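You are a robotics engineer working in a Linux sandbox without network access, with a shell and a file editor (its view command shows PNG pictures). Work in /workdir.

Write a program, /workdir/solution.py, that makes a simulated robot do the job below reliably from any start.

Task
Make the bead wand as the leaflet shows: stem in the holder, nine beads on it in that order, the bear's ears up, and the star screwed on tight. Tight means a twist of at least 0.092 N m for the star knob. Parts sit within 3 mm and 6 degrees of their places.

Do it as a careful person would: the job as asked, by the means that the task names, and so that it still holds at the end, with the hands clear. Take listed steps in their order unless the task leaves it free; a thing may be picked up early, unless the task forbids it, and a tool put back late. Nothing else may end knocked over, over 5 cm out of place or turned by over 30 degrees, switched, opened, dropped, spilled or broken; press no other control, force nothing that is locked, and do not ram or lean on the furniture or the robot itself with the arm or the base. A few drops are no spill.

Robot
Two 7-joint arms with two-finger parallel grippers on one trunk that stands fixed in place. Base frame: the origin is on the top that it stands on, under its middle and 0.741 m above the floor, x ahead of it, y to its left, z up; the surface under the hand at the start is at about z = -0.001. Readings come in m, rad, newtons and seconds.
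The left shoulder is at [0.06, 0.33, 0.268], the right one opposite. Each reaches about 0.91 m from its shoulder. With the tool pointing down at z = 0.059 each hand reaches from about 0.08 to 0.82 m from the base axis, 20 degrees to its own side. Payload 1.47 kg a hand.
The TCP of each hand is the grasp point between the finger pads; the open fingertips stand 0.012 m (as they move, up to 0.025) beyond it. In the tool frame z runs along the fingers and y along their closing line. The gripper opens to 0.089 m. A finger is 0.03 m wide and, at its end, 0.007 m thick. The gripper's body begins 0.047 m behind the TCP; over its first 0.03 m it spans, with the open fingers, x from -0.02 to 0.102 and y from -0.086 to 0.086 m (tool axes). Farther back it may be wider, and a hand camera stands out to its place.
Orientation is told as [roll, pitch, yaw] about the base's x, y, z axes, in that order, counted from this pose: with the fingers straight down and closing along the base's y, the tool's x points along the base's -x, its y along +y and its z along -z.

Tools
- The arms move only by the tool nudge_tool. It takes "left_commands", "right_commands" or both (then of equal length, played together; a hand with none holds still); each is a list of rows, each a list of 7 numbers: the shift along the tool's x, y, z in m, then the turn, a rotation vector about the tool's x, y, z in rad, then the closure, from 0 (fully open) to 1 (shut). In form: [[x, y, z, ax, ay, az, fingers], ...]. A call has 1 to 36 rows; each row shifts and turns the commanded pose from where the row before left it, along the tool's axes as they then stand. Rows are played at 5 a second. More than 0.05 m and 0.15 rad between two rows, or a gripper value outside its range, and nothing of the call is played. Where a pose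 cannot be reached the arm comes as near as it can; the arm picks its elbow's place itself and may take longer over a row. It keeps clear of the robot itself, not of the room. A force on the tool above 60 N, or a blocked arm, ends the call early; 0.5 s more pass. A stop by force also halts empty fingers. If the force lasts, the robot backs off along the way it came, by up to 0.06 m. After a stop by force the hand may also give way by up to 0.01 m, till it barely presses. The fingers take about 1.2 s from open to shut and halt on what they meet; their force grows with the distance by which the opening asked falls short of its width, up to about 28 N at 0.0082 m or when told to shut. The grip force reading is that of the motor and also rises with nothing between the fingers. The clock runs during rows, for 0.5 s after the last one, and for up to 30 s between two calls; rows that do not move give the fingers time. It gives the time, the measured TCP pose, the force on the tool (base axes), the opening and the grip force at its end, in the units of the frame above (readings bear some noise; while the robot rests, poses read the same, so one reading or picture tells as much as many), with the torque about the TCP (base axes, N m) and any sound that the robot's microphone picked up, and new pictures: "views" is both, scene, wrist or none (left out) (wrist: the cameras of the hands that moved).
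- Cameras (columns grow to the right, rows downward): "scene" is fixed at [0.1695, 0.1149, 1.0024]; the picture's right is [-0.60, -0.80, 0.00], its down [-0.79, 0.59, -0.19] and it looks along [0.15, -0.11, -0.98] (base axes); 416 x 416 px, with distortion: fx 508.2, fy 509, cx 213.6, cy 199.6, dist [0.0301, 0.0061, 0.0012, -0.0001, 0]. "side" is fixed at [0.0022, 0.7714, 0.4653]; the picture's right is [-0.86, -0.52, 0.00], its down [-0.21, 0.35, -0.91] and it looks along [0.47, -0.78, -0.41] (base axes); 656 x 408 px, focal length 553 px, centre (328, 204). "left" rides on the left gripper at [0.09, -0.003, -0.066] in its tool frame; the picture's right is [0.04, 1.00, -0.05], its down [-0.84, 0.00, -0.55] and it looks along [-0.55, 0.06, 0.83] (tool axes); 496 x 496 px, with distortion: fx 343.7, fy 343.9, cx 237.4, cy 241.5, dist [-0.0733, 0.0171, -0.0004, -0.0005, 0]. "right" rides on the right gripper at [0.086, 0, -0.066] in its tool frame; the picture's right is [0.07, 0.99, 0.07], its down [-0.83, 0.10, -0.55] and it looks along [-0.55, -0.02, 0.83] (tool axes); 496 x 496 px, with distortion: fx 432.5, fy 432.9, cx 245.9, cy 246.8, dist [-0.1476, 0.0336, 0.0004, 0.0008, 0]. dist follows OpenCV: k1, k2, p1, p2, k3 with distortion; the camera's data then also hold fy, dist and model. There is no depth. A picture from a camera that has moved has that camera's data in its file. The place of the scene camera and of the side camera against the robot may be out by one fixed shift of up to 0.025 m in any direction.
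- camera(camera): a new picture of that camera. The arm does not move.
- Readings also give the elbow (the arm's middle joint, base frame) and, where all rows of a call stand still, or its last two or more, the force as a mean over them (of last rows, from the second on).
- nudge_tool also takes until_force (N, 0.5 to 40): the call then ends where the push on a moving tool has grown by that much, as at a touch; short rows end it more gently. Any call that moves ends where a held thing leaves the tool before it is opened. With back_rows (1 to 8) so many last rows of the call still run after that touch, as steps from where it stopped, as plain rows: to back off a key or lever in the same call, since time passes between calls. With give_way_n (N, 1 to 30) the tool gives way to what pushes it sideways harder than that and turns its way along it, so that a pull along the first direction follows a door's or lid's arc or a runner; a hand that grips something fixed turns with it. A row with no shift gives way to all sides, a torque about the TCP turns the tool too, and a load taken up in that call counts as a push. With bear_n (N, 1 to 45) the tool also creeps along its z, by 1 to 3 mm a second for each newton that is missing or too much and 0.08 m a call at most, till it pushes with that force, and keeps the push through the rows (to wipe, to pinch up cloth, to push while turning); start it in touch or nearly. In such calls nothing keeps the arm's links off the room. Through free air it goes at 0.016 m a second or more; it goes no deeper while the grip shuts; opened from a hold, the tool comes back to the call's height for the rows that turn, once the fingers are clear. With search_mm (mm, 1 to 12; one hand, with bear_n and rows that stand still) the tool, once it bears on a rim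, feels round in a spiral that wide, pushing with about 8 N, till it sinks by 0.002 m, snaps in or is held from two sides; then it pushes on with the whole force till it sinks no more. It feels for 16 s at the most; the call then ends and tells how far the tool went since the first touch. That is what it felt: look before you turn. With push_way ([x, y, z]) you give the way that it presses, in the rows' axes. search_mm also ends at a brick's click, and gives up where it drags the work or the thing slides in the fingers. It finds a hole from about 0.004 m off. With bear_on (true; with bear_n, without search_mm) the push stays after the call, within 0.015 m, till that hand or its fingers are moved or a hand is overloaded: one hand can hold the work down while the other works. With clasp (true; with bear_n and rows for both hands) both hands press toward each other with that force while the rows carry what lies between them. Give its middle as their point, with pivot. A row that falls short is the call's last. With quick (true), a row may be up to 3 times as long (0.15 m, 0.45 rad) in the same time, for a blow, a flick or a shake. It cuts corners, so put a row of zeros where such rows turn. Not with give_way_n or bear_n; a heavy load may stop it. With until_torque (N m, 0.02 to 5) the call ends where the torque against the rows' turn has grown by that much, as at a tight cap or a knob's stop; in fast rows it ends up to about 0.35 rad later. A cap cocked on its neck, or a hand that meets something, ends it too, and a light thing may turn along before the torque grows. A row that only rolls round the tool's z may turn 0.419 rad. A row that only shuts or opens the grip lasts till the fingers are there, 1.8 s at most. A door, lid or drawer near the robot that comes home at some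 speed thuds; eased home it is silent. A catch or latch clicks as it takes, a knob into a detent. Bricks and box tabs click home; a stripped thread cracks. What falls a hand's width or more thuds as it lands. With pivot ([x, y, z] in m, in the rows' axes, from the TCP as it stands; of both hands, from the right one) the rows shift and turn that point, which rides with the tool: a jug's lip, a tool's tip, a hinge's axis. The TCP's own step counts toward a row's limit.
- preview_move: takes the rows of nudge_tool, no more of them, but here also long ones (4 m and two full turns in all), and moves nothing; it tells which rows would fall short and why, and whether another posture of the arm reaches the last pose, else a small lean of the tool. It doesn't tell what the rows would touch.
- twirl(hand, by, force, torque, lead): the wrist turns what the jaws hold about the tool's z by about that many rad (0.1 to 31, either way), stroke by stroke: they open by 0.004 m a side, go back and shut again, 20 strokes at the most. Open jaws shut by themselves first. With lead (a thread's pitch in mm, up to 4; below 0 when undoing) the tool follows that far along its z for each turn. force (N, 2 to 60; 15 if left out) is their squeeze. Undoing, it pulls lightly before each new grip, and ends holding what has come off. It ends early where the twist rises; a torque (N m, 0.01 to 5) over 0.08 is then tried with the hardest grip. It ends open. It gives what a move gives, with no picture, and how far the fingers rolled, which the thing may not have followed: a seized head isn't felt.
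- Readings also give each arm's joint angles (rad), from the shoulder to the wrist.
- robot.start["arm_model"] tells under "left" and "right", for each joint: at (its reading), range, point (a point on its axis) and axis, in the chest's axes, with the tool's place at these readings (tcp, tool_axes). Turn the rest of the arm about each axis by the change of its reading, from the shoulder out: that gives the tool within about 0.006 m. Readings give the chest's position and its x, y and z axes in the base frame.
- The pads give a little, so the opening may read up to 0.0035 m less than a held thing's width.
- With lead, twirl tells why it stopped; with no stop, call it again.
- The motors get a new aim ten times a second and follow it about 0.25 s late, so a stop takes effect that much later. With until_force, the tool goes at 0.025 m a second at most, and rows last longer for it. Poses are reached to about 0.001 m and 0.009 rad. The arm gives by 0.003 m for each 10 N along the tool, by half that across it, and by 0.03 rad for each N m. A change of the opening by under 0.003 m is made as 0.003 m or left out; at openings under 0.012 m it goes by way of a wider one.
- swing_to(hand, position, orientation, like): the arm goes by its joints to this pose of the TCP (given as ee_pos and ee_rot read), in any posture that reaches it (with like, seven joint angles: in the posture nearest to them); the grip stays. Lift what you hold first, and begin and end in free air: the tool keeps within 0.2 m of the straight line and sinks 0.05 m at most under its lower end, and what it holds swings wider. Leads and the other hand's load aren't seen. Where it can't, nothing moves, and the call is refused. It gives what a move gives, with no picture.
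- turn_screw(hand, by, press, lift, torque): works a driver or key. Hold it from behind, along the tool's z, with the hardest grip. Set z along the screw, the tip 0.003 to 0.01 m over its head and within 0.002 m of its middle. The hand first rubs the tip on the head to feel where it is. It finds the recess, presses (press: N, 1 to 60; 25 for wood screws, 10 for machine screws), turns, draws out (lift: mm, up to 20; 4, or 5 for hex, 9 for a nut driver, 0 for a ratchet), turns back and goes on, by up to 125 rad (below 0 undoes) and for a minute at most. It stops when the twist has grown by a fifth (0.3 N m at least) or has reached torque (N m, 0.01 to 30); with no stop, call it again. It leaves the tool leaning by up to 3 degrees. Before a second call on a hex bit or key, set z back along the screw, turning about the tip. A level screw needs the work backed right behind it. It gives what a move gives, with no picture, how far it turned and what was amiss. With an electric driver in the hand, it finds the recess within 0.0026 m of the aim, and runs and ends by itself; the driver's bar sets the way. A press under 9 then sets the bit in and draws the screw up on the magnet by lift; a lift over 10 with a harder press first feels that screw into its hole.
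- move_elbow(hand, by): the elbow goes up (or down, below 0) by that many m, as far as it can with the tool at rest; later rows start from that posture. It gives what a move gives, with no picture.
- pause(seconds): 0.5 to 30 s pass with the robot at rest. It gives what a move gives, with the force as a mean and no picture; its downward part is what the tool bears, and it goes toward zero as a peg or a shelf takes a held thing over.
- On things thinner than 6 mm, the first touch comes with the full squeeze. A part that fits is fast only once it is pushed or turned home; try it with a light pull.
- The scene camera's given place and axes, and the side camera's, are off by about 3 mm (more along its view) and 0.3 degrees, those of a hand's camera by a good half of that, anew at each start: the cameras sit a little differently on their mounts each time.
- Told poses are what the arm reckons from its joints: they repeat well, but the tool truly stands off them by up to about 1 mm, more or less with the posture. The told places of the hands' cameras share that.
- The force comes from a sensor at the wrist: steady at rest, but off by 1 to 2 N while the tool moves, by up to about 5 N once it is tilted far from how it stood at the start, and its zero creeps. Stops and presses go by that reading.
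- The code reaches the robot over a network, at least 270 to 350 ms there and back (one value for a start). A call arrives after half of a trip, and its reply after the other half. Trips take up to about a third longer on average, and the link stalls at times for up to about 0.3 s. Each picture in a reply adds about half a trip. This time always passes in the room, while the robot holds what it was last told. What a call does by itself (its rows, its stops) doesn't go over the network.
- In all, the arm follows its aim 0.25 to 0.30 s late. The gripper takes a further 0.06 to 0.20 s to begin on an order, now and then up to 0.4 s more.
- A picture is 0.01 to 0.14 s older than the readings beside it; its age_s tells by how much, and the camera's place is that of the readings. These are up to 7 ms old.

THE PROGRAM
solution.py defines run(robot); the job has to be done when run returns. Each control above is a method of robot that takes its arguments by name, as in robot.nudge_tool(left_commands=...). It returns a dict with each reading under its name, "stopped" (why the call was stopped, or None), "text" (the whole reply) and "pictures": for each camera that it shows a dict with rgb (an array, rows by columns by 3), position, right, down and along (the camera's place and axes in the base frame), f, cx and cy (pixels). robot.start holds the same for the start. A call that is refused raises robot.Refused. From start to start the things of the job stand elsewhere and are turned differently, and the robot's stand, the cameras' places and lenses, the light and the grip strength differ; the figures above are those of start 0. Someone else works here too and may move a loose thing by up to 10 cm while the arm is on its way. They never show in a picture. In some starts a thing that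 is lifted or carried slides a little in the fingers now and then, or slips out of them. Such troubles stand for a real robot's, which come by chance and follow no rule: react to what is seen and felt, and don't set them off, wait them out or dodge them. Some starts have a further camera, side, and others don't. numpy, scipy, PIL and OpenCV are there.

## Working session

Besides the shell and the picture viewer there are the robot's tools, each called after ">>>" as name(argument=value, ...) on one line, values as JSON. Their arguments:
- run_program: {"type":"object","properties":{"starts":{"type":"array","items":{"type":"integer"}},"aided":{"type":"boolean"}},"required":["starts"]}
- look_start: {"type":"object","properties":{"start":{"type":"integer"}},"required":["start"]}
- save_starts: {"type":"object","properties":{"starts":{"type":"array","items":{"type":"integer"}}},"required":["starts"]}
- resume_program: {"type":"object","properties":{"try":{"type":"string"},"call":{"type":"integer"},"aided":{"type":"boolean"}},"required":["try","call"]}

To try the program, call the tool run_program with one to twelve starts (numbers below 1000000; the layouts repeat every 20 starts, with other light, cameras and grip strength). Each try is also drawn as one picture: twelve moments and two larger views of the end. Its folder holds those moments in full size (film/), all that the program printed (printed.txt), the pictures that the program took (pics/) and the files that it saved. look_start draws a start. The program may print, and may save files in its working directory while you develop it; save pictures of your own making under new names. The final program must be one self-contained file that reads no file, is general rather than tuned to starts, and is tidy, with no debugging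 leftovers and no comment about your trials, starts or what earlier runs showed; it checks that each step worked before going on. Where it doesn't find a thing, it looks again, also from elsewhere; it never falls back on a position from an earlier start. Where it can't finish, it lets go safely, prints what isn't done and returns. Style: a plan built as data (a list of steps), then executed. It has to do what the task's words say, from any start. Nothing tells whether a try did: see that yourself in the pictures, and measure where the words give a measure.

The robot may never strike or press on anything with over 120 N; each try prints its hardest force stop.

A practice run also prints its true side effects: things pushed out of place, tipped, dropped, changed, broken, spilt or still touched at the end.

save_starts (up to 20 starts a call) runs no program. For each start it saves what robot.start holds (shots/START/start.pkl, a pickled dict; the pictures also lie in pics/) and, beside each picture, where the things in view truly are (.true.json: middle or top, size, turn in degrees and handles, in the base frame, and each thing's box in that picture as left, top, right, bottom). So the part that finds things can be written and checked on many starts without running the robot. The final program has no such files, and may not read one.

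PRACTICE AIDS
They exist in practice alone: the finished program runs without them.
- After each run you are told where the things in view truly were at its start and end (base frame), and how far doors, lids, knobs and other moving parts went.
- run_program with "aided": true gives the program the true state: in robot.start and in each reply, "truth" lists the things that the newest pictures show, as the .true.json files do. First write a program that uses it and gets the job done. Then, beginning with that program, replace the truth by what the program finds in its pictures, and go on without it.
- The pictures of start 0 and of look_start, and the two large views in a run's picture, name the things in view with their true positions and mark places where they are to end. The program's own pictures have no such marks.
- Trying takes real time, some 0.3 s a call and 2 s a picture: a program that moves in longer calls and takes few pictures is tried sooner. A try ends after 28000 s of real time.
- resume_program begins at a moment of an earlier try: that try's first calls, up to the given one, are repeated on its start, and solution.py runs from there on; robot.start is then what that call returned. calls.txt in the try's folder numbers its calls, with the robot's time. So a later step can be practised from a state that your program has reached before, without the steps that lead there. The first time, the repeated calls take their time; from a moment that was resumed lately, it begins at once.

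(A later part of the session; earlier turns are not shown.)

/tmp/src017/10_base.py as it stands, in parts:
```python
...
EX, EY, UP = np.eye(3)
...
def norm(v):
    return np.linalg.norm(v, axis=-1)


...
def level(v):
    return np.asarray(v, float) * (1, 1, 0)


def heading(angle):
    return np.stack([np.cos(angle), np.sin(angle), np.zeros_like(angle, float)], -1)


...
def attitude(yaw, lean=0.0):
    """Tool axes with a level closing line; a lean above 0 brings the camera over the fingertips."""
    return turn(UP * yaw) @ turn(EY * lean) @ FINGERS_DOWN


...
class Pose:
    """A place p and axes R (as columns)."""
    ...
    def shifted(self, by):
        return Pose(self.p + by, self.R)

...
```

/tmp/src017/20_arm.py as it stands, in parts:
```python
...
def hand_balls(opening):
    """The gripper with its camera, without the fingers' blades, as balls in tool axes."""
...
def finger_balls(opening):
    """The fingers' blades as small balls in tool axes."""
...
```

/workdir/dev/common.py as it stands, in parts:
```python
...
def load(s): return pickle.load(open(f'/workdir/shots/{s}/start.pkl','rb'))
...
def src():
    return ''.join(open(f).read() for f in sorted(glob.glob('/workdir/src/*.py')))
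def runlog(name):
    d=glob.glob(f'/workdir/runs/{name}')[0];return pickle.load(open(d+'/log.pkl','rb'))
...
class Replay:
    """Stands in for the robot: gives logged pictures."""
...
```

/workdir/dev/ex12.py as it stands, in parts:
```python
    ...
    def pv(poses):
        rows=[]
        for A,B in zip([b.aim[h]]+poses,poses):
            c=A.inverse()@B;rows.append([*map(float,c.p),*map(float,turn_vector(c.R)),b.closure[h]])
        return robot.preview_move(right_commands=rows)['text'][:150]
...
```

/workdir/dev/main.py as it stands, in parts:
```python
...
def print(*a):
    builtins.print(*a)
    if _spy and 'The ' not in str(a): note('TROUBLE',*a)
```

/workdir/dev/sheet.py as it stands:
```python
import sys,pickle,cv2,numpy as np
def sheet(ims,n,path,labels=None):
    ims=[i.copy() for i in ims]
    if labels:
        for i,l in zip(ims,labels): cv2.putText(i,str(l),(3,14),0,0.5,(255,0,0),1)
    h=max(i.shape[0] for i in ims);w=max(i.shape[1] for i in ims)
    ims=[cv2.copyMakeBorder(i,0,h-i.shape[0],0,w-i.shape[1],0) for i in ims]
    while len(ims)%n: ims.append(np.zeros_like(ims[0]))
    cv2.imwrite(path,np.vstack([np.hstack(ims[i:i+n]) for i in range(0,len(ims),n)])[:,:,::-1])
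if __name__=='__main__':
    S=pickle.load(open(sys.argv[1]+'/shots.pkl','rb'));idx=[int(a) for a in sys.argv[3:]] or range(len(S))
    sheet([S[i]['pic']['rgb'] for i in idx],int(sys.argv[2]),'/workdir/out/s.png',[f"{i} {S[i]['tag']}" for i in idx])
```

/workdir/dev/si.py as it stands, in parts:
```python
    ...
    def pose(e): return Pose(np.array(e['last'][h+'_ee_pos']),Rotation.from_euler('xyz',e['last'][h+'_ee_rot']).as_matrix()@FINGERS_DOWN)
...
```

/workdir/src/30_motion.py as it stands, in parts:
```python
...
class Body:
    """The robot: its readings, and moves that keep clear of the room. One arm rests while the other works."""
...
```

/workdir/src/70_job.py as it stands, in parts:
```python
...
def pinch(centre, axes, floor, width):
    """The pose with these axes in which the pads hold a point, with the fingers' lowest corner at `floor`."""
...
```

>>> resume_program(try="022_start52", call=118)

```text
start 52: the program ran to its end; ended at 251 s after 5 calls; force stops 0; side effects: the hand isn't clear of wand bead; picture: runs/025_start52/film.png
truly, at the start (base frame, m): wand stem middle [0.367, 0.102, 0.014], turned 17.0 degrees; white ring bead middle [0.399, -0.481, 0.0], turned -127.0 degrees; purple round bead middle [0.198, -0.258, 0.003], turned -167.0 degrees; yellow cube bead middle [0.25, -0.151, 0.003], turned -138.0 degrees; pink round bead middle [0.243, -0.002, 0.003], turned -78.0 degrees; bear head bead middle [0.323, -0.184, 0.006], turned 78.0 degrees; green round bead middle [0.207, -0.14, 0.003], turned -97.0 degrees; blue cube bead middle [0.422, -0.145, 0.003], turned -131.0 degrees; pink round bead middle [0.223, 0.064, 0.003], turned 29.0 degrees; white ring bead middle [0.372, -0.19, 0.0], turned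 64.0 degrees; star knob middle [0.268, 0.26, 0.002], turned -47.0 degrees; wand leaflet middle [0.543, 0.004, 0.132], turned -73.0 degrees; orange round bead middle [0.306, -0.295, 0.003], turned -36.0 degrees; white lidded tub middle [0.536, 0.383, 0.026], turned -74.0 degrees; red cube bead middle [0.261, 0.112, 0.003], turned -14.0 degrees; pink lidded tub middle [0.504, 0.477, 0.026], turned -99.0 degrees
truly, at the end (base frame, m): wand stem middle [0.324, -0.082, 0.116], turned -77.0 degrees; white ring bead middle [0.399, -0.481, 0.0], turned -127.0 degrees; purple round bead middle [0.148, -0.286, 0.003], turned -168.0 degrees; yellow cube bead middle [0.25, -0.151, 0.003], turned -138.0 degrees; pink round bead middle [0.243, -0.002, 0.003], turned -78.0 degrees; bear head bead middle [0.323, -0.184, 0.006], turned 78.0 degrees; green round bead middle [0.207, -0.14, 0.003], turned -97.0 degrees; blue cube bead middle [0.422, -0.145, 0.003], turned -131.0 degrees; pink round bead middle [0.223, 0.064, 0.003], turned 29.0 degrees; white ring bead middle [0.325, -0.082, 0.082], turned 86.0 degrees; star knob middle [0.268, 0.26, 0.002], turned -47.0 degrees; orange round bead middle [0.306, -0.295, 0.003], turned -36.0 degrees; red cube bead middle [0.261, 0.112, 0.003], turned -14.0 degrees
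[ 0.174  -0.2792  0.0685] [ 0.15571989 -0.28372696  0.02301131] [ 0.95840573  0.28540659 -0.        ]
down right hand would fall short: row 1 (row 1: the arm would meet the robot's body; short by 0.008 m and 0.0 rad; another posture of the arm reaches the l
side every row is in reach
[0.038 0.011 0.045] []
[0.038 0.012 0.002] []
[-0.    -0.001  0.003] []
```

```bash
cd /workdir/dev; cat > r1.py <<'EOF'
from common import *
import re
exec(src())
def cam(b,P,op=.03):
    B=hand_balls(op);c=P.out(B[:,:3]);out=[]
    a=min(b.arms.values(),key=lambda a:norm(a.shoulder-P.p));r=norm(level(c-a.shoulder))-B[:,3]
    return f"cam r {r[3]*1e3:.0f} z {c[3,2]*1e3:.0f}"
for n in ('022_start52','022_start78','021_start42'):
    L=runlog(n);b=Body(Replay(L));last=-9
    for i,e in enumerate(L['log']):
        t=[l for l in e['reply']['text'].split('\n') if 'out of reach' in l]
        if t and e['n']>last+5:
            last=e['n'];h=t[0].split()[0];b.reading.update(L['log'][i-1]['last']);S=b.pose(h);b.reading.update(e['last']);P=b.pose(h)
            G=Pose(S.out(np.array(e['args'][h+'_commands'])[:,:3].sum(0)),S.R)
            print(e['n'],h,'start',cam(b,S),'| got',cam(b,P),'| goal',cam(b,G))
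L=runlog('022_start52');b=Body(Replay(L));sh=level(b.arms['right'].shoulder)
out=pickle.load(open(sorted(glob.glob('/workdir/runs/*/pv.pkl'))[-1],'rb'));rs=np.arange(.18,.075,-.003)
for th,dy,lean,op,t in out:
    m=re.search(r'rows? (\d+)',t)
    if op==.033 and m and m[1]!='1' and th<.5: r=rs[int(m[1])-1];print(th,dy,lean,round(r,3),cam(b,pinch(sh+heading(th)*r+UP*.003,attitude(th+dy,lean),-.0038,.021)))
G=pinch(np.array([.148,-.286,.003]),attitude(.291,.9),-.0038,.021);print('failed',cam(b,G.shifted(UP*.045)),'fine',cam(b,G))
EOF
python r1.py
```

```text
104 left start cam r 93 z 192 | got cam r 84 z 183 | goal cam r 73 z 172
119 right start cam r 106 z 192 | got cam r 96 z 180 | goal cam r 87 z 172
132 left start cam r 93 z 192 | got cam r 81 z 179 | goal cam r 74 z 172
184 right start cam r 100 z 192 | got cam r 97 z 189 | goal cam r 84 z 172
206 right start cam r 90 z 193 | got cam r 90 z 193 | goal cam r 74 z 173
137 right start cam r 95 z 186 | got cam r 95 z 186 | goal cam r 94 z 166
310 left start cam r 117 z 191 | got cam r 114 z 175 | goal cam r 114 z 171
0 0 0.5 0.117 cam r 53 z 140
0 0 0.8 0.084 cam r 60 z 147
0 0 1.1 0.081 cam r 96 z 141
0 0.8 0.5 0.108 cam r 62 z 140
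0 0.8 0.8 0.102 cam r 78 z 147
0 0.8 1.1 0.093 cam r 100 z 141
0 1.57 0.8 0.135 cam r 112 z 147
0 1.57 1.1 0.129 cam r 112 z 141
0.46 0 0.5 0.114 cam r 50 z 140
0.46 0 0.8 0.084 cam r 60 z 147
0.46 0 1.1 0.081 cam r 96 z 141
0.46 0.8 0 0.174 cam r 105 z 101
0.46 0.8 0.5 0.108 cam r 62 z 140
0.46 0.8 0.8 0.096 cam r 72 z 147
0.46 0.8 1.1 0.087 cam r 94 z 141
0.46 1.57 0.8 0.129 cam r 106 z 147
0.46 1.57 1.1 0.117 cam r 100 z 141
failed cam r 87 z 191 fine cam r 87 z 146
```

```bash
cd /workdir/dev; cat > r1.py <<'EOF'
from common import *
import re
exec(src())
D=[]
def add(b,P,tag,op=.033):
    B=np.vstack([hand_balls(op),finger_balls(op)]);a=min(b.arms.values(),key=lambda a:norm(a.shoulder-P.p));D.append((P.out(B[:,:3])-level(a.shoulder),B[:,3],tag))
for n in ('022_start52','022_start78','021_start42'):
    L=runlog(n);b=Body(Replay(L))
    for i,e in enumerate(L['log']):
        t=[l for l in e['reply']['text'].split('\n') if 'out of reach' in l]
        if t and 'out of reach' not in L['log'][i+1]['reply']['text']:
            h=t[0].split()[0];b.reading.update(e['last']);add(b,b.pose(h),e['n'])
L=runlog('022_start52');b=Body(Replay(L));sh=level(b.arms['right'].shoulder)
out=pickle.load(open(sorted(glob.glob('/workdir/runs/*/pv.pkl'))[-1],'rb'));rs=np.arange(.18,.075,-.003)
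for th,dy,lean,op,t in out:
    m=re.search(r'rows? (\d+)',t)
    if op==.033 and m and m[1]!='1' and lean>0: r=rs[int(m[1])-1]+.0015;add(b,pinch(sh+heading(th)*r+UP*.003,attitude(th+dy,lean),-.0038,.021),(th,dy,lean))
f=lambda v:np.array([(norm(c-(v[0],0,v[1]))-r).min()-v[2] for c,r,_ in D])
v=optimize.least_squares(f,[0,.075,.085],loss='soft_l1',f_scale=.003).x;print(v);print([(t,int(e*1e3)) for (_,_,t),e in zip(D,f(v))])
EOF
python r1.py
```

```text
[0.0067 0.0707 0.0776]
[(106, 2), (121, 2), (134, 0), (186, 0), (208, 1), (139, -1), (312, 16), ((0, 0, 0.5), -1), ((0, 0, 0.8), 2), ((0, 0, 1.1), 0), ((0, 0.8, 0.5), 5), ((0, 0.8, 0.8), 6), ((0, 0.8, 1.1), -1), ((0, 1.57, 0.8), -6), ((0, 1.57, 1.1), 0), ((0.46, 0, 0.5), -2), ((0.46, 0, 0.8), 2), ((0.46, 0, 1.1), 0), ((0.46, 0.8, 0.5), 4), ((0.46, 0.8, 0.8), 2), ((0.46, 0.8, 1.1), -5), ((0.46, 1.57, 0.8), -9), ((0.46, 1.57, 1.1), -6), ((1.0, 0, 0.5), -5), ((1.0, 0, 0.8), 0), ((1.0, 0.8, 0.5), 1), ((1.0, 0.8, 0.8), 0), ((1.57, 0, 0.5), 0), ((1.57, 0.8, 0.5), 0)]
```

```bash
cd /workdir && wc -l src/*.py && cat src/10_base.py src/20_arm.py
```

```text
   127 src/10_base.py
   135 src/20_arm.py
   359 src/30_motion.py
   197 src/40_picture.py
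   500 src/50_parts.py
   330 src/60_bench.py
   490 src/70_job.py
    77 src/80_plan.py
  2215 total
"""Builds the bead wand: stem into the holder, beads in the leaflet's order, star screwed tight.

Lengths are in metres, angles in radians, and places in the robot's base frame unless said otherwise.
"""
import contextlib
import copy
import itertools
from dataclasses import dataclass

import cv2
import numpy as np
from scipy import ndimage, optimize
from scipy.spatial.transform import Rotation

# ------------------------------------------------------------------------------------------------
# Geometry
# ------------------------------------------------------------------------------------------------

EX, EY, UP = np.eye(3)
FINGERS_DOWN = np.diag([-1.0, 1.0, -1.0])
HANDS = ("left", "right")
OTHER = {"left": "right", "right": "left"}


class Trouble(Exception):
    """A step, or one attempt at it, did not work."""


def norm(v):
    return np.linalg.norm(v, axis=-1)


def unit(v):
    v = np.asarray(v, float)
    return v / np.maximum(norm(v), 1e-12)[..., None]


def level(v):
    return np.asarray(v, float) * (1, 1, 0)


def heading(angle):
    return np.stack([np.cos(angle), np.sin(angle), np.zeros_like(angle, float)], -1)


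def bearing(v):
    return float(np.arctan2(v[1], v[0]))


def wrap(angle, period=2 * np.pi):
    return (angle + period / 2) % period - period / 2


def turn(vector):
    return Rotation.from_rotvec(vector).as_matrix()


def turn_vector(matrix):
    return Rotation.from_matrix(matrix).as_rotvec()


def turn_onto(first, second):
    """The shortest turn that takes one direction into another."""
    across = np.cross(first, second)
    return turn(unit(across + 1e-10 * EX) * np.arctan2(norm(across), first @ second))


def slanted(angle, slant):
    """The direction that leans from the vertical by `slant`, toward a bearing."""
    return UP * np.cos(slant) + heading(angle) * np.sin(slant)


def bearings(count):
    return np.arange(count) * 2 * np.pi / count


def attitude(yaw, lean=0.0):
    """Tool axes with a level closing line; a lean above 0 brings the camera over the fingertips."""
    return turn(UP * yaw) @ turn(EY * lean) @ FINGERS_DOWN


def ring(centre, axis, radius, count=48):
    """Points on a circle about an axis."""
    first = unit(np.cross(axis, EX if abs(axis[0]) < 0.8 else EY))
    angles = bearings(count)[:, None]
    return centre + radius * (np.cos(angles) * first + np.sin(angles) * np.cross(axis, first))


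def meet(origins, directions):
    """The point nearest to several lines of sight, and its largest distance from any of them."""
    origins, directions = np.asarray(origins), np.asarray(directions)
    across = np.eye(3) - directions[:, :, None] * directions[:, None, :]
    point = np.linalg.lstsq(across.sum(0), np.einsum("nij,nj->i", across, origins), rcond=None)[0]
    return point, norm(np.einsum("nij,nj->ni", across, point - origins)).max()


@dataclass
class Pose:
    """A place p and axes R (as columns)."""
    p: np.ndarray
    R: np.ndarray

    def __matmul__(self, other):
        return Pose(self.out(other.p), self.R @ other.R)

    def inverse(self):
        return Pose(-self.R.T @ self.p, self.R.T)

    def out(self, points):
        return np.asarray(points) @ self.R.T + self.p

    def into(self, points):
        return (np.asarray(points) - self.p) @ self.R

    def shifted(self, by):
        return Pose(self.p + by, self.R)

    def turned(self, vector, about):
        spin = turn(vector)
        return Pose(about + spin @ (self.p - about), spin @ self.R)


def pose_with(local, at, axes):
    """The pose with these axes whose own point `local` lies at `at`."""
    return Pose(np.asarray(at) - axes @ np.asarray(local), axes)


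# ------------------------------------------------------------------------------------------------
# The robot's body
# ------------------------------------------------------------------------------------------------

FULL_OPENING = 0.089
FINGER_HALF_WIDTH = 0.016
FINGER_CORNER = 0.0035
PALM = -0.047


def fingertip(opening):
    """How far the fingertips stand beyond the TCP; they swing on links as the jaws open."""
    return -0.0297 + np.sqrt(0.055 ** 2 - (opening / 2 - 0.009) ** 2)


def chain(start, end, radius, count):
    """Balls (x, y, z, radius) in a row."""
    return np.column_stack([np.linspace(start, end, count), np.broadcast_to(radius, count)])


def hand_balls(opening):
    """The gripper with its camera, without the fingers' blades, as balls in tool axes."""
    half, tip = opening / 2, fingertip(opening)
    balls = [chain((0.045, 0, -0.116), (0.078, 0, -0.092), 0.010, 3),
             chain((0.094, 0, -0.080), (0.094, 0, -0.080), 0.023, 1),
             chain((-0.043, 0, -0.092), (-0.043, 0, -0.110), 0.024, 2),
             chain((0, 0, -0.165), (0, 0.045, -0.165), (0.042, 0.013), 2),
             chain((0, -0.016, -0.130), (0, 0.016, -0.130), 0.039, 2),
             chain((0, -0.022, -0.100), (0, 0.022, -0.100), 0.035, 3),
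             chain((0, -0.028, -0.069), (0, 0.028, -0.069), 0.029, 3)]
    for side in (-1, 1):
        knuckle = (0, side * (0.046 + 0.7 * half), -0.046 - 0.5 * half)
        balls.append(chain(knuckle, (0, side * (half + 0.011), tip - 0.046), 0.015, 3))
    return np.vstack(balls)


def finger_balls(opening):
    """The fingers' blades as small balls in tool axes."""
    half, tip = opening / 2, fingertip(opening)
    edge = FINGER_HALF_WIDTH - FINGER_CORNER
    balls = []
    for side in (-1, 1):
        y = side * (half + FINGER_CORNER)
        balls.append(chain((-edge, y, tip - FINGER_CORNER), (edge, y, tip - FINGER_CORNER), FINGER_CORNER, 5))
        for back in (0.012, 0.022, 0.033):
            balls.append(chain((-edge, y, tip - back), (edge, y, tip - back), 0.004, 2))
            balls.append(chain((-0.003, side * (half + 0.006), tip - back),
                               (0.003, side * (half + 0.006), tip - back), 0.006, 2))
    return np.vstack(balls)


class Arm:
    """Kinematics and rough shape of one arm; every method takes many postures at once."""

    def __init__(self, model, chest):
        self.home = np.array(model["at"])
        self.limits = np.array(model["range"])
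        self.points = chest.out(model["point"])
        self.axes = unit(model["axis"]) @ chest.R.T
        self.tool = chest @ Pose(np.array(model["tcp"]), turn(turn_vector(np.array(model["tool_axes"]).T)))
        self.cross = np.array([np.cross(np.eye(3), axis) for axis in self.axes])
        self.shoulder = self.points[0]
        shoulder, _, top, elbow, wrist, _, flange = self.points
        side2, side4, side6 = self.axes[[1, 3, 5]] * np.sign(self.axes[0, 2])  # the arms mirror each other
        upper = unit(top - shoulder)
        fore = self.axes[4] * np.sign(self.axes[4] @ (wrist - elbow))
        back = -self.tool.R[:, 2]
        self.links = [
            chain(shoulder, shoulder + 0.06 * side2, 0.062, 2),
            np.vstack([chain(shoulder + 0.09 * side2, shoulder + 0.09 * side2 + 0.15 * upper, 0.052, 4),
                       chain(shoulder + 0.05 * side2 + 0.16 * upper, shoulder + 0.17 * upper, 0.054, 2)]),
            np.vstack([chain(shoulder + 0.23 * upper, elbow, 0.056, 3),
                       chain(elbow + 0.015 * side4, elbow - 0.05 * side4, 0.052, 2)]),
            np.vstack([chain(elbow - 0.09 * side4, wrist - 0.21 * fore - 0.085 * side4, 0.048, 4),
                       chain(wrist - 0.205 * fore - 0.04 * side4, wrist - 0.20 * fore, 0.05, 2)]),
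            np.vstack([chain(wrist - 0.15 * fore, wrist - 0.05 * fore - 0.035 * side6, 0.045, 3),
                       chain(wrist - 0.05 * side6, wrist, 0.044, 2)]),
            np.vstack([chain(wrist + 0.05 * side6, flange + 0.14 * back + 0.005 * side6, 0.045, 3),
                       chain(flange + 0.09 * back, flange + 0.045 * back, 0.043, 2)])]

    def frames(self, q):
        """Turn and shift of each link from where it is at home."""
        change = np.atleast_2d(q) - self.home
        spin, shift = np.broadcast_to(np.eye(3), (len(change), 3, 3)), np.zeros((len(change), 3))
        result = []
        for angle, cross, point in zip(change.T, self.cross, self.points):
            own = (np.eye(3) + np.sin(angle)[:, None, None] * cross
                   + (1 - np.cos(angle))[:, None, None] * (cross @ cross))
            anchor = spin @ point + shift
            spin = spin @ own
            shift = anchor - spin @ point
            result.append((spin, shift))
        return result

    def tool_at(self, frames):
        spin, shift = frames[-1]
        return spin @ self.tool.p + shift, spin @ self.tool.R

    def pose(self, q):
        place, axes = self.tool_at(self.frames(q))
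        return Pose(place[0], axes[0])

    def solve(self, places, axes, seeds, rounds=40):
        """Postures near the seeds that put the tool at these poses, and which of them do."""
        q = np.array(seeds, float)
        places, axes = np.broadcast_to(places, (len(q), 3)), np.broadcast_to(axes, (len(q), 3, 3))
        busy = np.arange(len(q))
        for _ in range(rounds):
            frames = self.frames(q[busy])
            place, has = self.tool_at(frames)
            miss = np.hstack([places[busy] - place, 0.3 * turn_vector(axes[busy] @ has.transpose(0, 2, 1))])
            columns = []
            for (spin, shift), axis, point in zip(frames, self.axes, self.points):
                columns.append(np.hstack([np.cross(spin @ axis, place - spin @ point - shift), 0.3 * spin @ axis]))
            off = norm(miss) > 1e-4
            busy, miss, jacobian = busy[off], miss[off], np.stack(columns, 1)[off]
            if not len(busy):
                break
            normal = jacobian.transpose(0, 2, 1) @ jacobian + 2e-4 * np.eye(6)
            step = (jacobian @ np.linalg.solve(normal, miss[..., None]))[..., 0]
            step *= np.minimum(1, 0.5 / np.abs(step).max(1, keepdims=True))
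            q[busy] = np.clip(q[busy] + step, self.limits[:, 0] + 0.08, self.limits[:, 1] - 0.08)
        return q, ~np.isin(np.arange(len(q)), busy)

    def shape(self, q, *in_tool):
        """Balls of the six links, then those given in tool axes: one array (posture, ball, 4) for each."""
        frames = self.frames(q)
        place, axes = self.tool_at(frames)
        placed = []
        for balls, (spin, shift) in zip([*self.links, *in_tool], frames[:6] + [(axes, place)] * len(in_tool)):
            centres = balls[:, :3] @ spin.transpose(0, 2, 1) + shift[:, None]
            placed.append(np.dstack([centres, np.broadcast_to(balls[:, 3], centres.shape[:2])]))
        return placed
```

```bash
cd /workdir && cat src/30_motion.py src/40_picture.py
```

```text
# ------------------------------------------------------------------------------------------------
# Obstacles and motion
# ------------------------------------------------------------------------------------------------

JOINT_WEIGHTS = np.array([1.0, 1.2, 0.9, 1.0, 0.5, 0.6, 0.3])
TIGHTEST = 0.007         # how much of its room to spare a hand gives up where there is no other way


@dataclass
class Solid:
    """A convex body bounded by planes."""
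    normals: np.ndarray
    points: np.ndarray

    def distance(self, points):
        normals = unit(self.normals)
        return (points @ normals.T - (normals * self.points).sum(1)).max(-1)


@dataclass
class Capsule:
    start: np.ndarray
    end: np.ndarray
    radius: float

    def distance(self, points):
        along, offset = np.subtract(self.end, self.start), points - np.asarray(self.start)
        share = np.clip(offset @ along / max(along @ along, 1e-12), 0, 1)
        return norm(offset - share[..., None] * along) - self.radius


@dataclass
class Post:
    """An upright cylinder, given by the middle of its top."""
    top: np.ndarray
    radius: float

    def distance(self, points):
        out, above = norm(level(points - self.top)) - self.radius, points[..., 2] - self.top[2]
        return np.hypot(np.maximum(out, 0), np.maximum(above, 0)) + np.minimum(np.maximum(out, above), 0)


def box(frame, low, high):
    return Solid(np.vstack([-frame.R.T, frame.R.T]), frame.out([low] * 3 + [high] * 3))


def gaps(first, second):
    """The least distance between two sets of balls, for each posture."""
    a, b = first[..., :3], second[..., :3]
    square = (a * a).sum(-1)[..., None] + (b * b).sum(-1)[:, None] - 2 * a @ b.transpose(0, 2, 1)
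    return (np.sqrt(np.maximum(square, 0)) - first[:, :, None, 3] - second[:, None, :, 3]).min((1, 2))


class Room:
    """What the arms have to keep clear of: the table, large things, and small things by name."""

    def __init__(self, shoulders):
        self.table = 0.0
        self.large = {}
        self.small = {}
        self.trunk = [Capsule((0, 0, 0.12), (-0.16, 0, 0.74), 0.025), Post(UP * 0.06, 0.056), Post(UP * 0.1, 0.04),
                      box(Pose(np.zeros(3), np.eye(3)), (-0.13, -0.028, 0.087), (0.075, 0.028, 0.11)),
                      Capsule((-0.16, 0, 0.78), (-0.08, 0, 0.92), 0.09)]
        self.columns = [Capsule(level(at), at, 0.05) for at in shoulders]
        self.columns += [Post(level(at) + UP * 0.025, 0.066) for at in shoulders]

    @staticmethod
    def gap(balls, things):
        result = np.full(len(balls), 1.0)
        for thing in things:
            result = np.minimum(result, (thing.distance(balls[..., :3]) - balls[..., 3]).min(1))
        return result

    def height(self, balls):
        return (balls[..., 2] - balls[..., 3]).min(1) - self.table

    def things(self, but=()):
        return [*self.large.values(), *self.trunk, *self.columns,
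                *(thing for name, thing in self.small.items() if name not in but)]

    def hand_slack(self, hand, fingers):
        """Room to spare round a hand in free air."""
        balls = np.hstack([hand, fingers])
        return np.minimum(self.gap(balls, self.things()), self.height(balls)) - 0.015

    def work_slack(self, hand, fingers, working_on):
        """Room to spare round a hand at work on some things; its fingers may come close to all others."""
        others = self.things(working_on)
        return np.min([2 * (self.gap(hand, others) - 0.006), 2 * (self.height(hand) - 0.006),
                       15 * self.gap(hand, self.things()), 3 * (self.gap(fingers, others) - 0.001)], 0)


@dataclass
class Way:
    """One way for a hand to do something: its poses in turn, of which the first lies in free air."""
    hand: str
    poses: list
    opening: float
    cost: float = 0.0
    note: object = None
    posture: np.ndarray = None

    def resembles(self, other):
        apart = self.poses[-1].inverse() @ other.poses[-1]
        return self.hand == other.hand and norm(apart.p) < 0.02 and norm(turn_vector(apart.R)) < 0.45


class Body:
    """The robot: its readings, and moves that keep clear of the room. One arm rests while the other works."""

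    def __init__(self, robot):
        self.robot = robot
        self.reading = dict(robot.start)
        chest = Pose(np.array(self.reading["chest position"]), np.array(self.reading["chest axes"]).T)
        self.arms = {hand: Arm(self.reading["arm_model"][hand], chest) for hand in HANDS}
        self.room = Room([arm.shoulder for arm in self.arms.values()])
        self.aim = {hand: self.pose(hand) for hand in HANDS}
        self.closure = {hand: 0.0 for hand in HANDS}
        self.load = {hand: np.zeros((0, 4)) for hand in HANDS}
        self.rest = {hand: self.posture(hand) for hand in HANDS}
        self.way, self.failed = None, []
        self.chance = np.random.default_rng(0)

    def pose(self, hand):
        axes = Rotation.from_euler("xyz", self.reading[hand + "_ee_rot"]).as_matrix() @ FINGERS_DOWN
        return Pose(np.array(self.reading[hand + "_ee_pos"]), axes)

    def posture(self, hand):
        return np.array(self.reading[hand + "_joint angles"])

    def opening(self, hand):
        return float(np.clip(self.reading[hand + "_opening"], 0, FULL_OPENING))

    def shape(self, hand, postures, opening):
        return self.arms[hand].shape(postures, hand_balls(opening), self.tips(hand, opening))

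    def arm_slack(self, hand, postures, opening, other_posture):
        """Room to spare round the arm's links, and between the hand and the robot's own parts."""
        *links, palm, fingers = self.shape(hand, postures, opening)
        idle = np.hstack(self.shape(OTHER[hand], other_posture, self.opening(OTHER[hand])))
        moving, outer, gripper = np.hstack(links[1:]), np.hstack(links[3:]), np.hstack([palm, fingers[:, ::3]])
        room = self.room
        return np.min([room.gap(moving, room.large.values()) - 0.025,
                       room.gap(moving, room.trunk) - 0.02,
                       room.gap(outer, [*room.small.values(), *room.columns]) - 0.012,
                       room.height(moving) - 0.02,
                       gaps(np.hstack([moving, gripper]), idle) - 0.03,
                       gaps(np.hstack([*links[4:], gripper]), np.hstack(links[:2])) - 0.012,
                       gaps(gripper, np.hstack(links[2:5])) - 0.012], 0)

    def tips(self, hand, opening):
        return np.vstack([self.load[hand], finger_balls(opening)])

    def slack(self, hand, postures):
        """Room to spare on the way through free air: for the arm, and for the hand."""
        opening = self.opening(hand)
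        *_, palm, fingers = self.shape(hand, postures, opening)
        return np.column_stack([self.arm_slack(hand, postures, opening, self.posture(OTHER[hand])),
                                self.room.hand_slack(palm, fingers)])

    def seeds(self, hand, places, axes):
        """A likely posture for each pose, from which to look for the true one."""
        arm, count = self.arms[hand], len(places)
        wrist = places - 0.25 * axes[:, :, 2] - arm.shoulder
        toward = np.arctan2(wrist[:, 1], wrist[:, 0]) * arm.axes[0, 2]
        swivel = self.chance.normal(0, 0.6, count)
        q = np.column_stack([toward - swivel, np.zeros(count), swivel, np.full(count, 2.1),
                             self.chance.normal(0, 0.9, count), np.full(count, 1.0), np.zeros(count)])
        has = arm.tool_at(arm.frames(q))[1]
        roll = turn_vector(has.transpose(0, 2, 1) @ axes)[:, 2] * np.sign(arm.axes[6] @ arm.tool.R[:, 2])
        q[:, 6] = wrap(roll + self.chance.normal(0, 0.5, count))
        return q

    def weigh(self, ways, working_on=None):
        """Those ways that an arm can go, each with its best posture, the best first."""
        ways, good = sorted(ways, key=lambda way: way.cost), []
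        for first in range(0, len(ways), 64):
            if len(good) >= 4 and ways[first].cost > good[0].cost:
                break
            for way in ways[first:first + 64]:
                way.cost += self.hand_cost(way, working_on) + 4 * sum(map(way.resembles, self.failed))
            for hand in HANDS:
                own = [way for way in ways[first:first + 64] if way.hand == hand and np.isfinite(way.cost)]
                good += self.with_postures(hand, own) if own else []
            good.sort(key=lambda way: way.cost)
        return good

    def hand_cost(self, way, working_on):
        def placed(balls, poses):
            return np.array([np.column_stack([pose.out(balls[:, :3]), balls[:, 3]]) for pose in poses])

        palm = placed(hand_balls(way.opening), way.poses)
        free = self.room.hand_slack(palm[:1], placed(self.tips(way.hand, way.opening), way.poses[:1]))[0]
        spare = free
        if working_on is not None and free > -TIGHTEST:
            spare = self.room.work_slack(palm, placed(finger_balls(way.opening), way.poses), working_on).min()
        lack = max(0.0, -free, -spare) / TIGHTEST
        return np.inf if lack >= 1 else 3 * max(0.0, 1 - spare / 0.02) + 25 * np.sqrt(lack)

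    def with_postures(self, hand, ways):
        arm, now, tries = self.arms[hand], self.posture(hand), max(12, 240 // len(ways))
        owner = np.repeat(np.arange(len(ways)), tries)
        places = np.array([[pose.p for pose in way.poses] for way in ways])
        axes = np.array([[pose.R for pose in way.poses] for way in ways])
        q = self.seeds(hand, places[owner, 0], axes[owner, 0])
        q[::tries] = now
        first, strain = None, np.zeros(len(q))
        for step in range(places.shape[1]):
            before = q
            q, kept = arm.solve(places[owner, step], axes[owner, step], q)
            first = q if step == 0 else first
            if step:
                kept &= np.abs(q - before)[:, :6].max(1) < 1.0
            if not kept.any():
                return []
            spare = np.full(len(q), -1.0)
            spare[kept] = self.arm_slack(hand, q[kept], ways[0].opening, self.rest[OTHER[hand]])
            to_limit = np.minimum(q - arm.limits[:, 0], arm.limits[:, 1] - q).min(1)
            strain = np.maximum(strain, 2 * np.maximum(0, 1 - spare / 0.025) + 2 * np.maximum(0, 1 - to_limit / 0.35)
                                + np.maximum(0, 1 - np.abs(q[:, 5]) / 0.3) + 3 * np.maximum(0, 0.9 - q[:, 3])
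                                + np.maximum(0, np.abs(q[:, 2]) - 1.0) + np.maximum(0, -0.9 - q[:, 1]))
            q, first, strain, owner = (values[spare >= 0] for values in (q, first, strain, owner))
            if not len(q):
                return []
        cost = strain + 0.25 * norm((first - now) * JOINT_WEIGHTS)
        result = []
        for index in np.unique(owner):
            best = np.argmin(np.where(owner == index, cost, np.inf))
            ways[index].cost += cost[best]
            ways[index].posture = first[best]
            result.append(ways[index])
        return result

    def route(self, hand, goal):
        """Postures that lead to the goal with nothing in the way, or None."""
        arm, start = self.arms[hand], self.posture(hand)
        lack = np.minimum(self.slack(hand, [start, goal]), 0)

        def free(a, b):
            """Where the start or the goal lacks room, the way may lack some too, but only near there."""
            postures = np.linspace(a, b, int(norm((b - a) * JOINT_WEIGHTS) / 0.02) + 2)
            near = np.clip(1.2 - norm((postures[:, None] - [start, goal]) * JOINT_WEIGHTS) / 0.6, 0, 1)
            return np.all(self.slack(hand, postures) >= (near[..., None] * lack).min(1) - 0.002)

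        if free(start, goal):
            return [goal]
        for spread in (0.25, 0.5, 0.9):
            nodes = start + (goal - start) * np.clip(self.chance.uniform(-0.3, 1.3, (300, 1)), 0, 1)
            nodes = np.clip(nodes + self.chance.normal(0, spread, nodes.shape) * self.chance.uniform(0.3, 1, (300, 1)),
                            arm.limits[:, 0] + 0.15, arm.limits[:, 1] - 0.15)
            nodes = np.vstack([start, nodes[self.slack(hand, nodes).min(1) > 0.01][:90], goal])
            length = norm((nodes[:, None] - nodes) * JOINT_WEIGHTS) + 0.3
            came, gone = {0: None}, {0: 0.0}
            for _ in range(250):
                reached = list(gone)
                score = np.array([gone[i] for i in reached])[:, None] + length[reached] + 1.3 * length[:, -1]
                score[:, reached] = np.inf
                row, to = np.unravel_index(np.argmin(score), score.shape)
                at = reached[row]
                if not free(nodes[at], nodes[to]):
                    length[at, to] += 3.0
                    continue
                came[to], gone[to] = at, gone[at] + length[at, to]
                if to == len(nodes) - 1:
                    path = []
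                    while to:
                        path, to = [nodes[to], *path], came[to]
                    return path
        return None

    def swing(self, hand, goal, splits=3):
        """Goes straight to a posture, in shorter legs where the tool would stray too far for one."""
        arm, start = self.arms[hand], self.posture(hand)
        track = arm.tool_at(arm.frames(np.linspace(start, goal, 15)))[0]
        strays = (norm(track - np.linspace(track[0], track[-1], 15)).max() > 0.15
                  or track[:, 2].min() < min(track[0, 2], track[-1, 2]) - 0.035)
        if not (strays and splits):
            pose = arm.pose(goal)
            angles = Rotation.from_matrix(pose.R @ FINGERS_DOWN).as_euler("xyz")
            try:
                self.reading.update(self.robot.swing_to(hand=hand, position=pose.p.tolist(),
                                                        orientation=angles.tolist(), like=goal.tolist()))
                self.aim[hand] = self.pose(hand) if self.reading["stopped"] else pose
                return self.went_through()
            except self.robot.Refused:
                if not splits:
                    return False
        return self.swing(hand, (start + goal) / 2, splits - 1) and self.swing(hand, goal, splits - 1)

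    def went_through(self):
        if self.reading["stopped"]:
            raise Trouble(self.reading["stopped"])
        return True

    def travel(self, hand, goal):
        path = self.route(hand, goal)
        return bool(path) and all(self.swing(hand, posture) for posture in path)

    def choose_rests(self):
        for hand, arm in self.arms.items():
            places = [arm.shoulder + (ahead, 0, up) for ahead in (0.2, 0.26) for up in (0.08, 0.14)]
            ways = [Way(hand, [Pose(place, attitude(0))], FULL_OPENING, 10 * place[0]) for place in places]
            self.rest[hand] = next((way.posture for way in self.weigh(ways)), self.rest[hand])

    def park(self, hand):
        if np.abs(self.posture(hand) - self.rest[hand]).max() > 0.1 and not self.travel(hand, self.rest[hand]):
            raise Trouble(f"no free way for the {hand} arm to its resting place")

    def begin(self, ways, what, working_on=None, suits=None):
        """Picks the best of the ways that suit, and brings its hand to that way's first pose."""
        for way in itertools.islice(filter(suits, self.weigh(ways, working_on)), 6):
            self.park(OTHER[way.hand])
            if not len(self.load[way.hand]) and abs(way.opening - self.opening(way.hand)) > 0.002:
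                self.grip(way.hand, way.opening)
            self.way = way
            if self.travel(way.hand, way.posture):
                return way
        raise Trouble(f"no free way to {what}")

    def shun_way(self):
        """Makes ways like the one last begun a later choice."""
        self.failed += filter(None, [self.way])
        self.way = None

    def play(self, hand, rows, **options):
        rows = [[*map(float, row), self.closure[hand]] for row in rows]
        self.reading.update(self.robot.nudge_tool(**{hand + "_commands": rows}, **options))
        for row in rows:
            self.aim[hand] = self.aim[hand] @ Pose(np.array(row[:3]), turn(row[3:6]))
        if self.reading["stopped"] or "bear_n" in options:
            self.aim[hand] = self.pose(hand)
        return self.reading["stopped"]

    def glide(self, hand, goal, step=0.02, spin=0.1, **options):
        """Moves the tool along a straight line; tells why it stopped early, if it did."""
        start = self.aim[hand]
        change = start.inverse() @ goal
        angle = turn_vector(change.R)
        count = int(max(norm(change.p) / step, norm(angle) / spin)) + 1
        rows = [[*(turn(-angle * i / count) @ change.p / count), *(angle / count)] for i in range(count)]
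        for first in range(0, count, 36):
            if self.play(hand, rows[first:first + 36], **options):
                break
        return self.reading["stopped"]

    def move(self, hand, goal, step=0.02):
        for bound in (0.003, 0.005):
            self.glide(hand, goal, step)
            self.went_through()
            if norm(self.pose(hand).p - goal.p) < bound:
                return
            self.aim[hand] = self.pose(hand)
        raise Trouble("the arm fell short of its aim")

    def grip(self, hand, opening):
        self.closure[hand] = float(np.clip(1 - opening / FULL_OPENING, 0, 1))
        self.play(hand, [np.zeros(6)])


# ------------------------------------------------------------------------------------------------
# Pictures
# ------------------------------------------------------------------------------------------------

HUES = {"red": 2, "orange": 24, "brown": 22, "yellow": 47, "green": 147, "blue": 208, "purple": 261, "pink": 336}


class Picture:
    """A picture with its camera, its colours balanced so that the table is a grey of brightness 1."""

    def __init__(self, data, shift=0.0, grey=None):
        self.rgb = np.asarray(data["rgb"], np.float32)
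        axes = turn(turn_vector(np.array([data["right"], data["down"], data["along"]], float).T))
        self.camera = Pose(np.array(data["position"], float) + axes @ np.broadcast_to(shift, 3), axes)
        self.focal = np.array([data["f"], data.get("fy", data["f"])], float)
        self.centre = np.array([data["cx"], data["cy"]], float)
        self.distortion = np.array(data.get("dist", np.zeros(5)), float)
        self.size = np.array(self.rgb.shape[1::-1])
        coarse = self.rgb[::6, ::6].reshape(-1, 3)
        plain = coarse[(coarse.max(1) > 45) & (coarse.min(1) > 0.6 * coarse.max(1))]
        self.grey = np.median(plain if len(plain) else coarse, 0) + 1e-3
        balance = self.grey if grey is None else grey * self.grey.mean() / np.mean(grey)
        self.colour = (self.rgb / balance).astype(np.float32)
        smooth = cv2.GaussianBlur(self.colour, (0, 0), 0.8)
        self.hue, self.saturation, self.value = cv2.split(cv2.cvtColor(smooth, cv2.COLOR_RGB2HSV))
        self.light = self.colour @ np.float32([0.3, 0.59, 0.11])
        self.vivid = (self.saturation > 0.27) & (self.saturation * self.value > 0.2)
        self.hidden = np.zeros(self.light.shape, np.uint8)
        self.tool = None

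    def depth(self, points):
        return self.camera.into(points)[..., 2]

    def pixel_size(self, point):
        return self.depth(point) / self.focal[0]

    def project(self, points):
        seen = self.camera.into(points)
        x, y = np.moveaxis(np.clip(seen[..., :2] / np.maximum(seen[..., 2:], 1e-3), -50, 50), -1, 0)
        k1, k2, p1, p2, k3 = self.distortion
        r2 = np.minimum(x * x + y * y, 1.6)
        gain = 1 + r2 * (k1 + r2 * (k2 + r2 * k3))
        return self.centre + self.focal * np.stack([x * gain + 2 * p1 * x * y + p2 * (r2 + 2 * x * x),
                                                    y * gain + p1 * (r2 + 2 * y * y) + 2 * p2 * x * y], -1)

    def rays(self, pixels):
        pixels = np.asarray(pixels, float)
        flat = cv2.undistortPointsIter(((pixels - self.centre) / self.focal).reshape(-1, 1, 2), np.eye(3),
                                       self.distortion, None, None, (cv2.TERM_CRITERIA_COUNT, 12, 0))[:, 0]
        return unit(np.column_stack([flat, np.ones(len(flat))]) @ self.camera.R.T).reshape(*pixels.shape[:-1], 3)

    def on_plane(self, pixels, point, normal=UP):
        rays = self.rays(pixels)
        return self.camera.p + rays * ((point - self.camera.p) @ normal / (rays @ normal))[..., None]

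    def inside(self, pixels, border=0):
        return np.all((pixels >= border) & (pixels <= self.size - 1 - border), -1)

    def tinted(self, hue, within):
        return self.vivid & (np.abs(wrap(self.hue - hue, 360)) < within)

    def tint(self, hue):
        """How strongly each pixel has this hue, whether lit or in shade."""
        pure = cv2.cvtColor(np.float32([[[hue % 360, 1, 1]]]), cv2.COLOR_HSV2RGB)[0, 0]
        chroma = self.colour - self.colour.mean(2, keepdims=True)
        along = chroma @ unit(pure - pure.mean())
        across = np.sqrt(np.maximum((chroma ** 2).sum(2) - along ** 2, 0))
        return 2 * np.maximum(along - 0.6 * across, 0) / (self.colour.mean(2) + 0.6)

    def cover(self, points, grow=0):
        """The pixels that the hull of these points covers."""
        mask, points = np.zeros_like(self.hidden), points[self.depth(points) > 0.005]
        if len(points):
            hull = cv2.convexHull(np.round(self.project(points)).astype(np.int32))
            cv2.fillConvexPoly(mask, hull, 1)
            cv2.polylines(mask, [hull], True, 1, 1 + 2 * grow)
        return mask

    def hide(self, points, grow=0):
        """Marks the hull of these points as a part of the picture that is not to be read."""
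        self.hidden |= self.cover(points, grow)

    def hide_balls(self, balls):
        for ball in balls[self.depth(balls[:, :3]) > balls[:, 3]]:
            self.hide(ring(ball[:3], unit(ball[:3] - self.camera.p), ball[3], 12))

    def clear(self, pixels, border=2):
        return self.inside(pixels, border) & (sample(self.hidden, pixels) == 0)


def sample(image, pixels):
    if image.ndim == 3:
        return np.stack([sample(image[..., i], pixels) for i in range(image.shape[2])], -1)
    values = ndimage.map_coordinates(image, pixels.reshape(-1, 2).T[::-1], float, order=1, mode="nearest")
    return values.reshape(pixels.shape[:-1])


def walk_round(corners):
    """Even steps round a convex polygon: the side of each, how far along it, and the outward normal."""
    sides = np.roll(corners, -1, 0) - corners
    run = np.r_[0, np.cumsum(norm(sides) + 1e-6)]
    marks = np.linspace(0, run[-1], int(np.clip(run[-1] / 2, 12, 200)), endpoint=False)
    side = np.searchsorted(run, marks, "right") - 1
    return side, ((marks - run[side]) / np.diff(run)[side])[:, None], unit(sides[side][:, ::-1] * (1, -1))


def outline(picture, frame, parts):
    """Points on the outline of a thing made of convex parts, in its own axes, and the normals there."""
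    spots = [picture.project(frame.out(part)).astype(np.float32) for part in parts]
    hulls = [cv2.convexHull(pixels, returnPoints=False)[:, 0] for pixels in spots]
    points, normals = [], []
    for index, (part, pixels, hull) in enumerate(zip(parts, spots, hulls)):
        side, share, outward = walk_round(pixels[hull].astype(float))
        on = part[hull[side]] * (1 - share) + part[np.roll(hull, -1)[side]] * share
        seen = picture.project(frame.out(on))
        kept = picture.clear(seen)
        for other in set(range(len(parts))) - {index}:
            kept &= [cv2.pointPolygonTest(spots[other][hulls[other]], tuple(at), True) < -0.5 for at in seen]
        points.append(on[kept])
        normals.append(outward[kept])
    return np.vstack(points), np.vstack(normals)


def edges_near(image, pixels, normals, reach, contrast):
    """How far out along each normal the nearest strong edge lies, and a weight for it."""
    steps = np.arange(-reach - 1, reach + 1.01, 0.5)
    profile = sample(image, pixels[:, None] + steps[:, None] * normals[:, None])
    fall = (profile[:, :-4] - profile[:, 4:]) / 2
    fall = norm(fall) if image.ndim == 3 else np.maximum(fall, 0)
    peak = np.argmax(fall * (1 - 0.3 * (steps[2:-2] / reach) ** 2), 1)
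    crest = fall ** 3 * (np.abs(np.arange(fall.shape[1]) - peak[:, None]) <= 3) + 1e-12
    return crest @ steps[2:-2] / crest.sum(1), np.minimum(fall[np.arange(len(peak)), peak] / contrast, 1) ** 2


def fit_outlines(views, place, guess, leeway, reaches=(6, 4, 2.5, 2), contrast=0.04, bleed=0.0):
    """Moves a thing until its outlines lie on the edges seen.

    Each view is a picture, an image, and the parts that make an outline. A plain image falls off outward
    across the outline; one in colour just changes there. place(values) is the thing's frame, and edges
    may all lie about `bleed` pixels too far out. Gives the values, and the share of the outlines found.
    """
    guess, leeway = np.r_[guess, 0.0], np.r_[leeway, bleed]
    change, found = np.zeros(len(guess)), 0.0
    for reach in reaches:
        frame, edges = place((guess + change * leeway)[:-1]), []
        for picture, image, parts in views:
            points, normals = outline(picture, frame, parts)
            pixels = picture.project(frame.out(points))
            offset, weight = edges_near(image, pixels, normals, reach, contrast)
            edges.append((picture, points, normals, (pixels * normals).sum(1) + offset, weight))
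        weights = np.concatenate([edge[-1] for edge in edges])
        if len(weights) < 10:
            return guess[:-1], 0.0

        def misses(change):
            values = guess + change * leeway
            frame = place(values[:-1])
            return values[-1] + np.concatenate([(picture.project(frame.out(points)) * normals).sum(1) - goal
                                                for picture, points, normals, goal, _ in edges])

        change = optimize.least_squares(lambda change: np.r_[misses(change) * weights, np.tile(change / 4, 16)],
                                        change, loss="cauchy", f_scale=reach / 4, max_nfev=20).x
        found = np.mean((np.abs(misses(change)) < 1.2) & (weights > 0.3))
    return (guess + change * leeway)[:-1], found


def slab(corners, low, high):
    """A prism over corners (x, y) from one z to another."""
    return np.array([(x, y, z) for x, y in corners for z in (low, high)])


def finger_parts(opening):
    """Pad, blade and back of both fingers, in tool axes."""
    half, tip = opening / 2, fingertip(opening)
    arc = np.linspace(0, np.pi / 2, 4)
    parts = []
    for side in (-1, 1):
        for width, end, corner, inner, outer in ((0.014, tip - 0.0012, 0.003, 0, 0.002),
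                                                 (FINGER_HALF_WIDTH, tip, FINGER_CORNER, 0.002, 0.007),
                                                 (0.01, tip - 0.0067, 0.006, 0.007, 0.0125)):
            rounded = np.column_stack([width - corner + corner * np.cos(arc), end - corner + corner * np.sin(arc)])
            edge = np.vstack([rounded, (width, tip - 0.04)])
            parts.append(slab([*edge, *edge * (-1, 1)], side * (half + inner), side * (half + outer))[:, [0, 2, 1]])
    return parts


def camera_shift(data, mount):
    """How far a hand's camera truly sits from its given place, in its own axes, from the open fingers."""
    picture = Picture(data)
    picture.camera = mount
    tip = fingertip(FULL_OPENING)
    picture.hide(slab(itertools.product((-0.03, 0.016), (-0.1, 0.1)), tip - 0.05, tip - 0.03))
    moved, found = fit_outlines([(picture, -np.sqrt(picture.light), finger_parts(FULL_OPENING))],
                                lambda p: Pose(p, np.eye(3)), np.zeros(3), [0.004] * 3, (14, 10, 6, 3, 2, 2))
    return found, -moved @ mount.R
```

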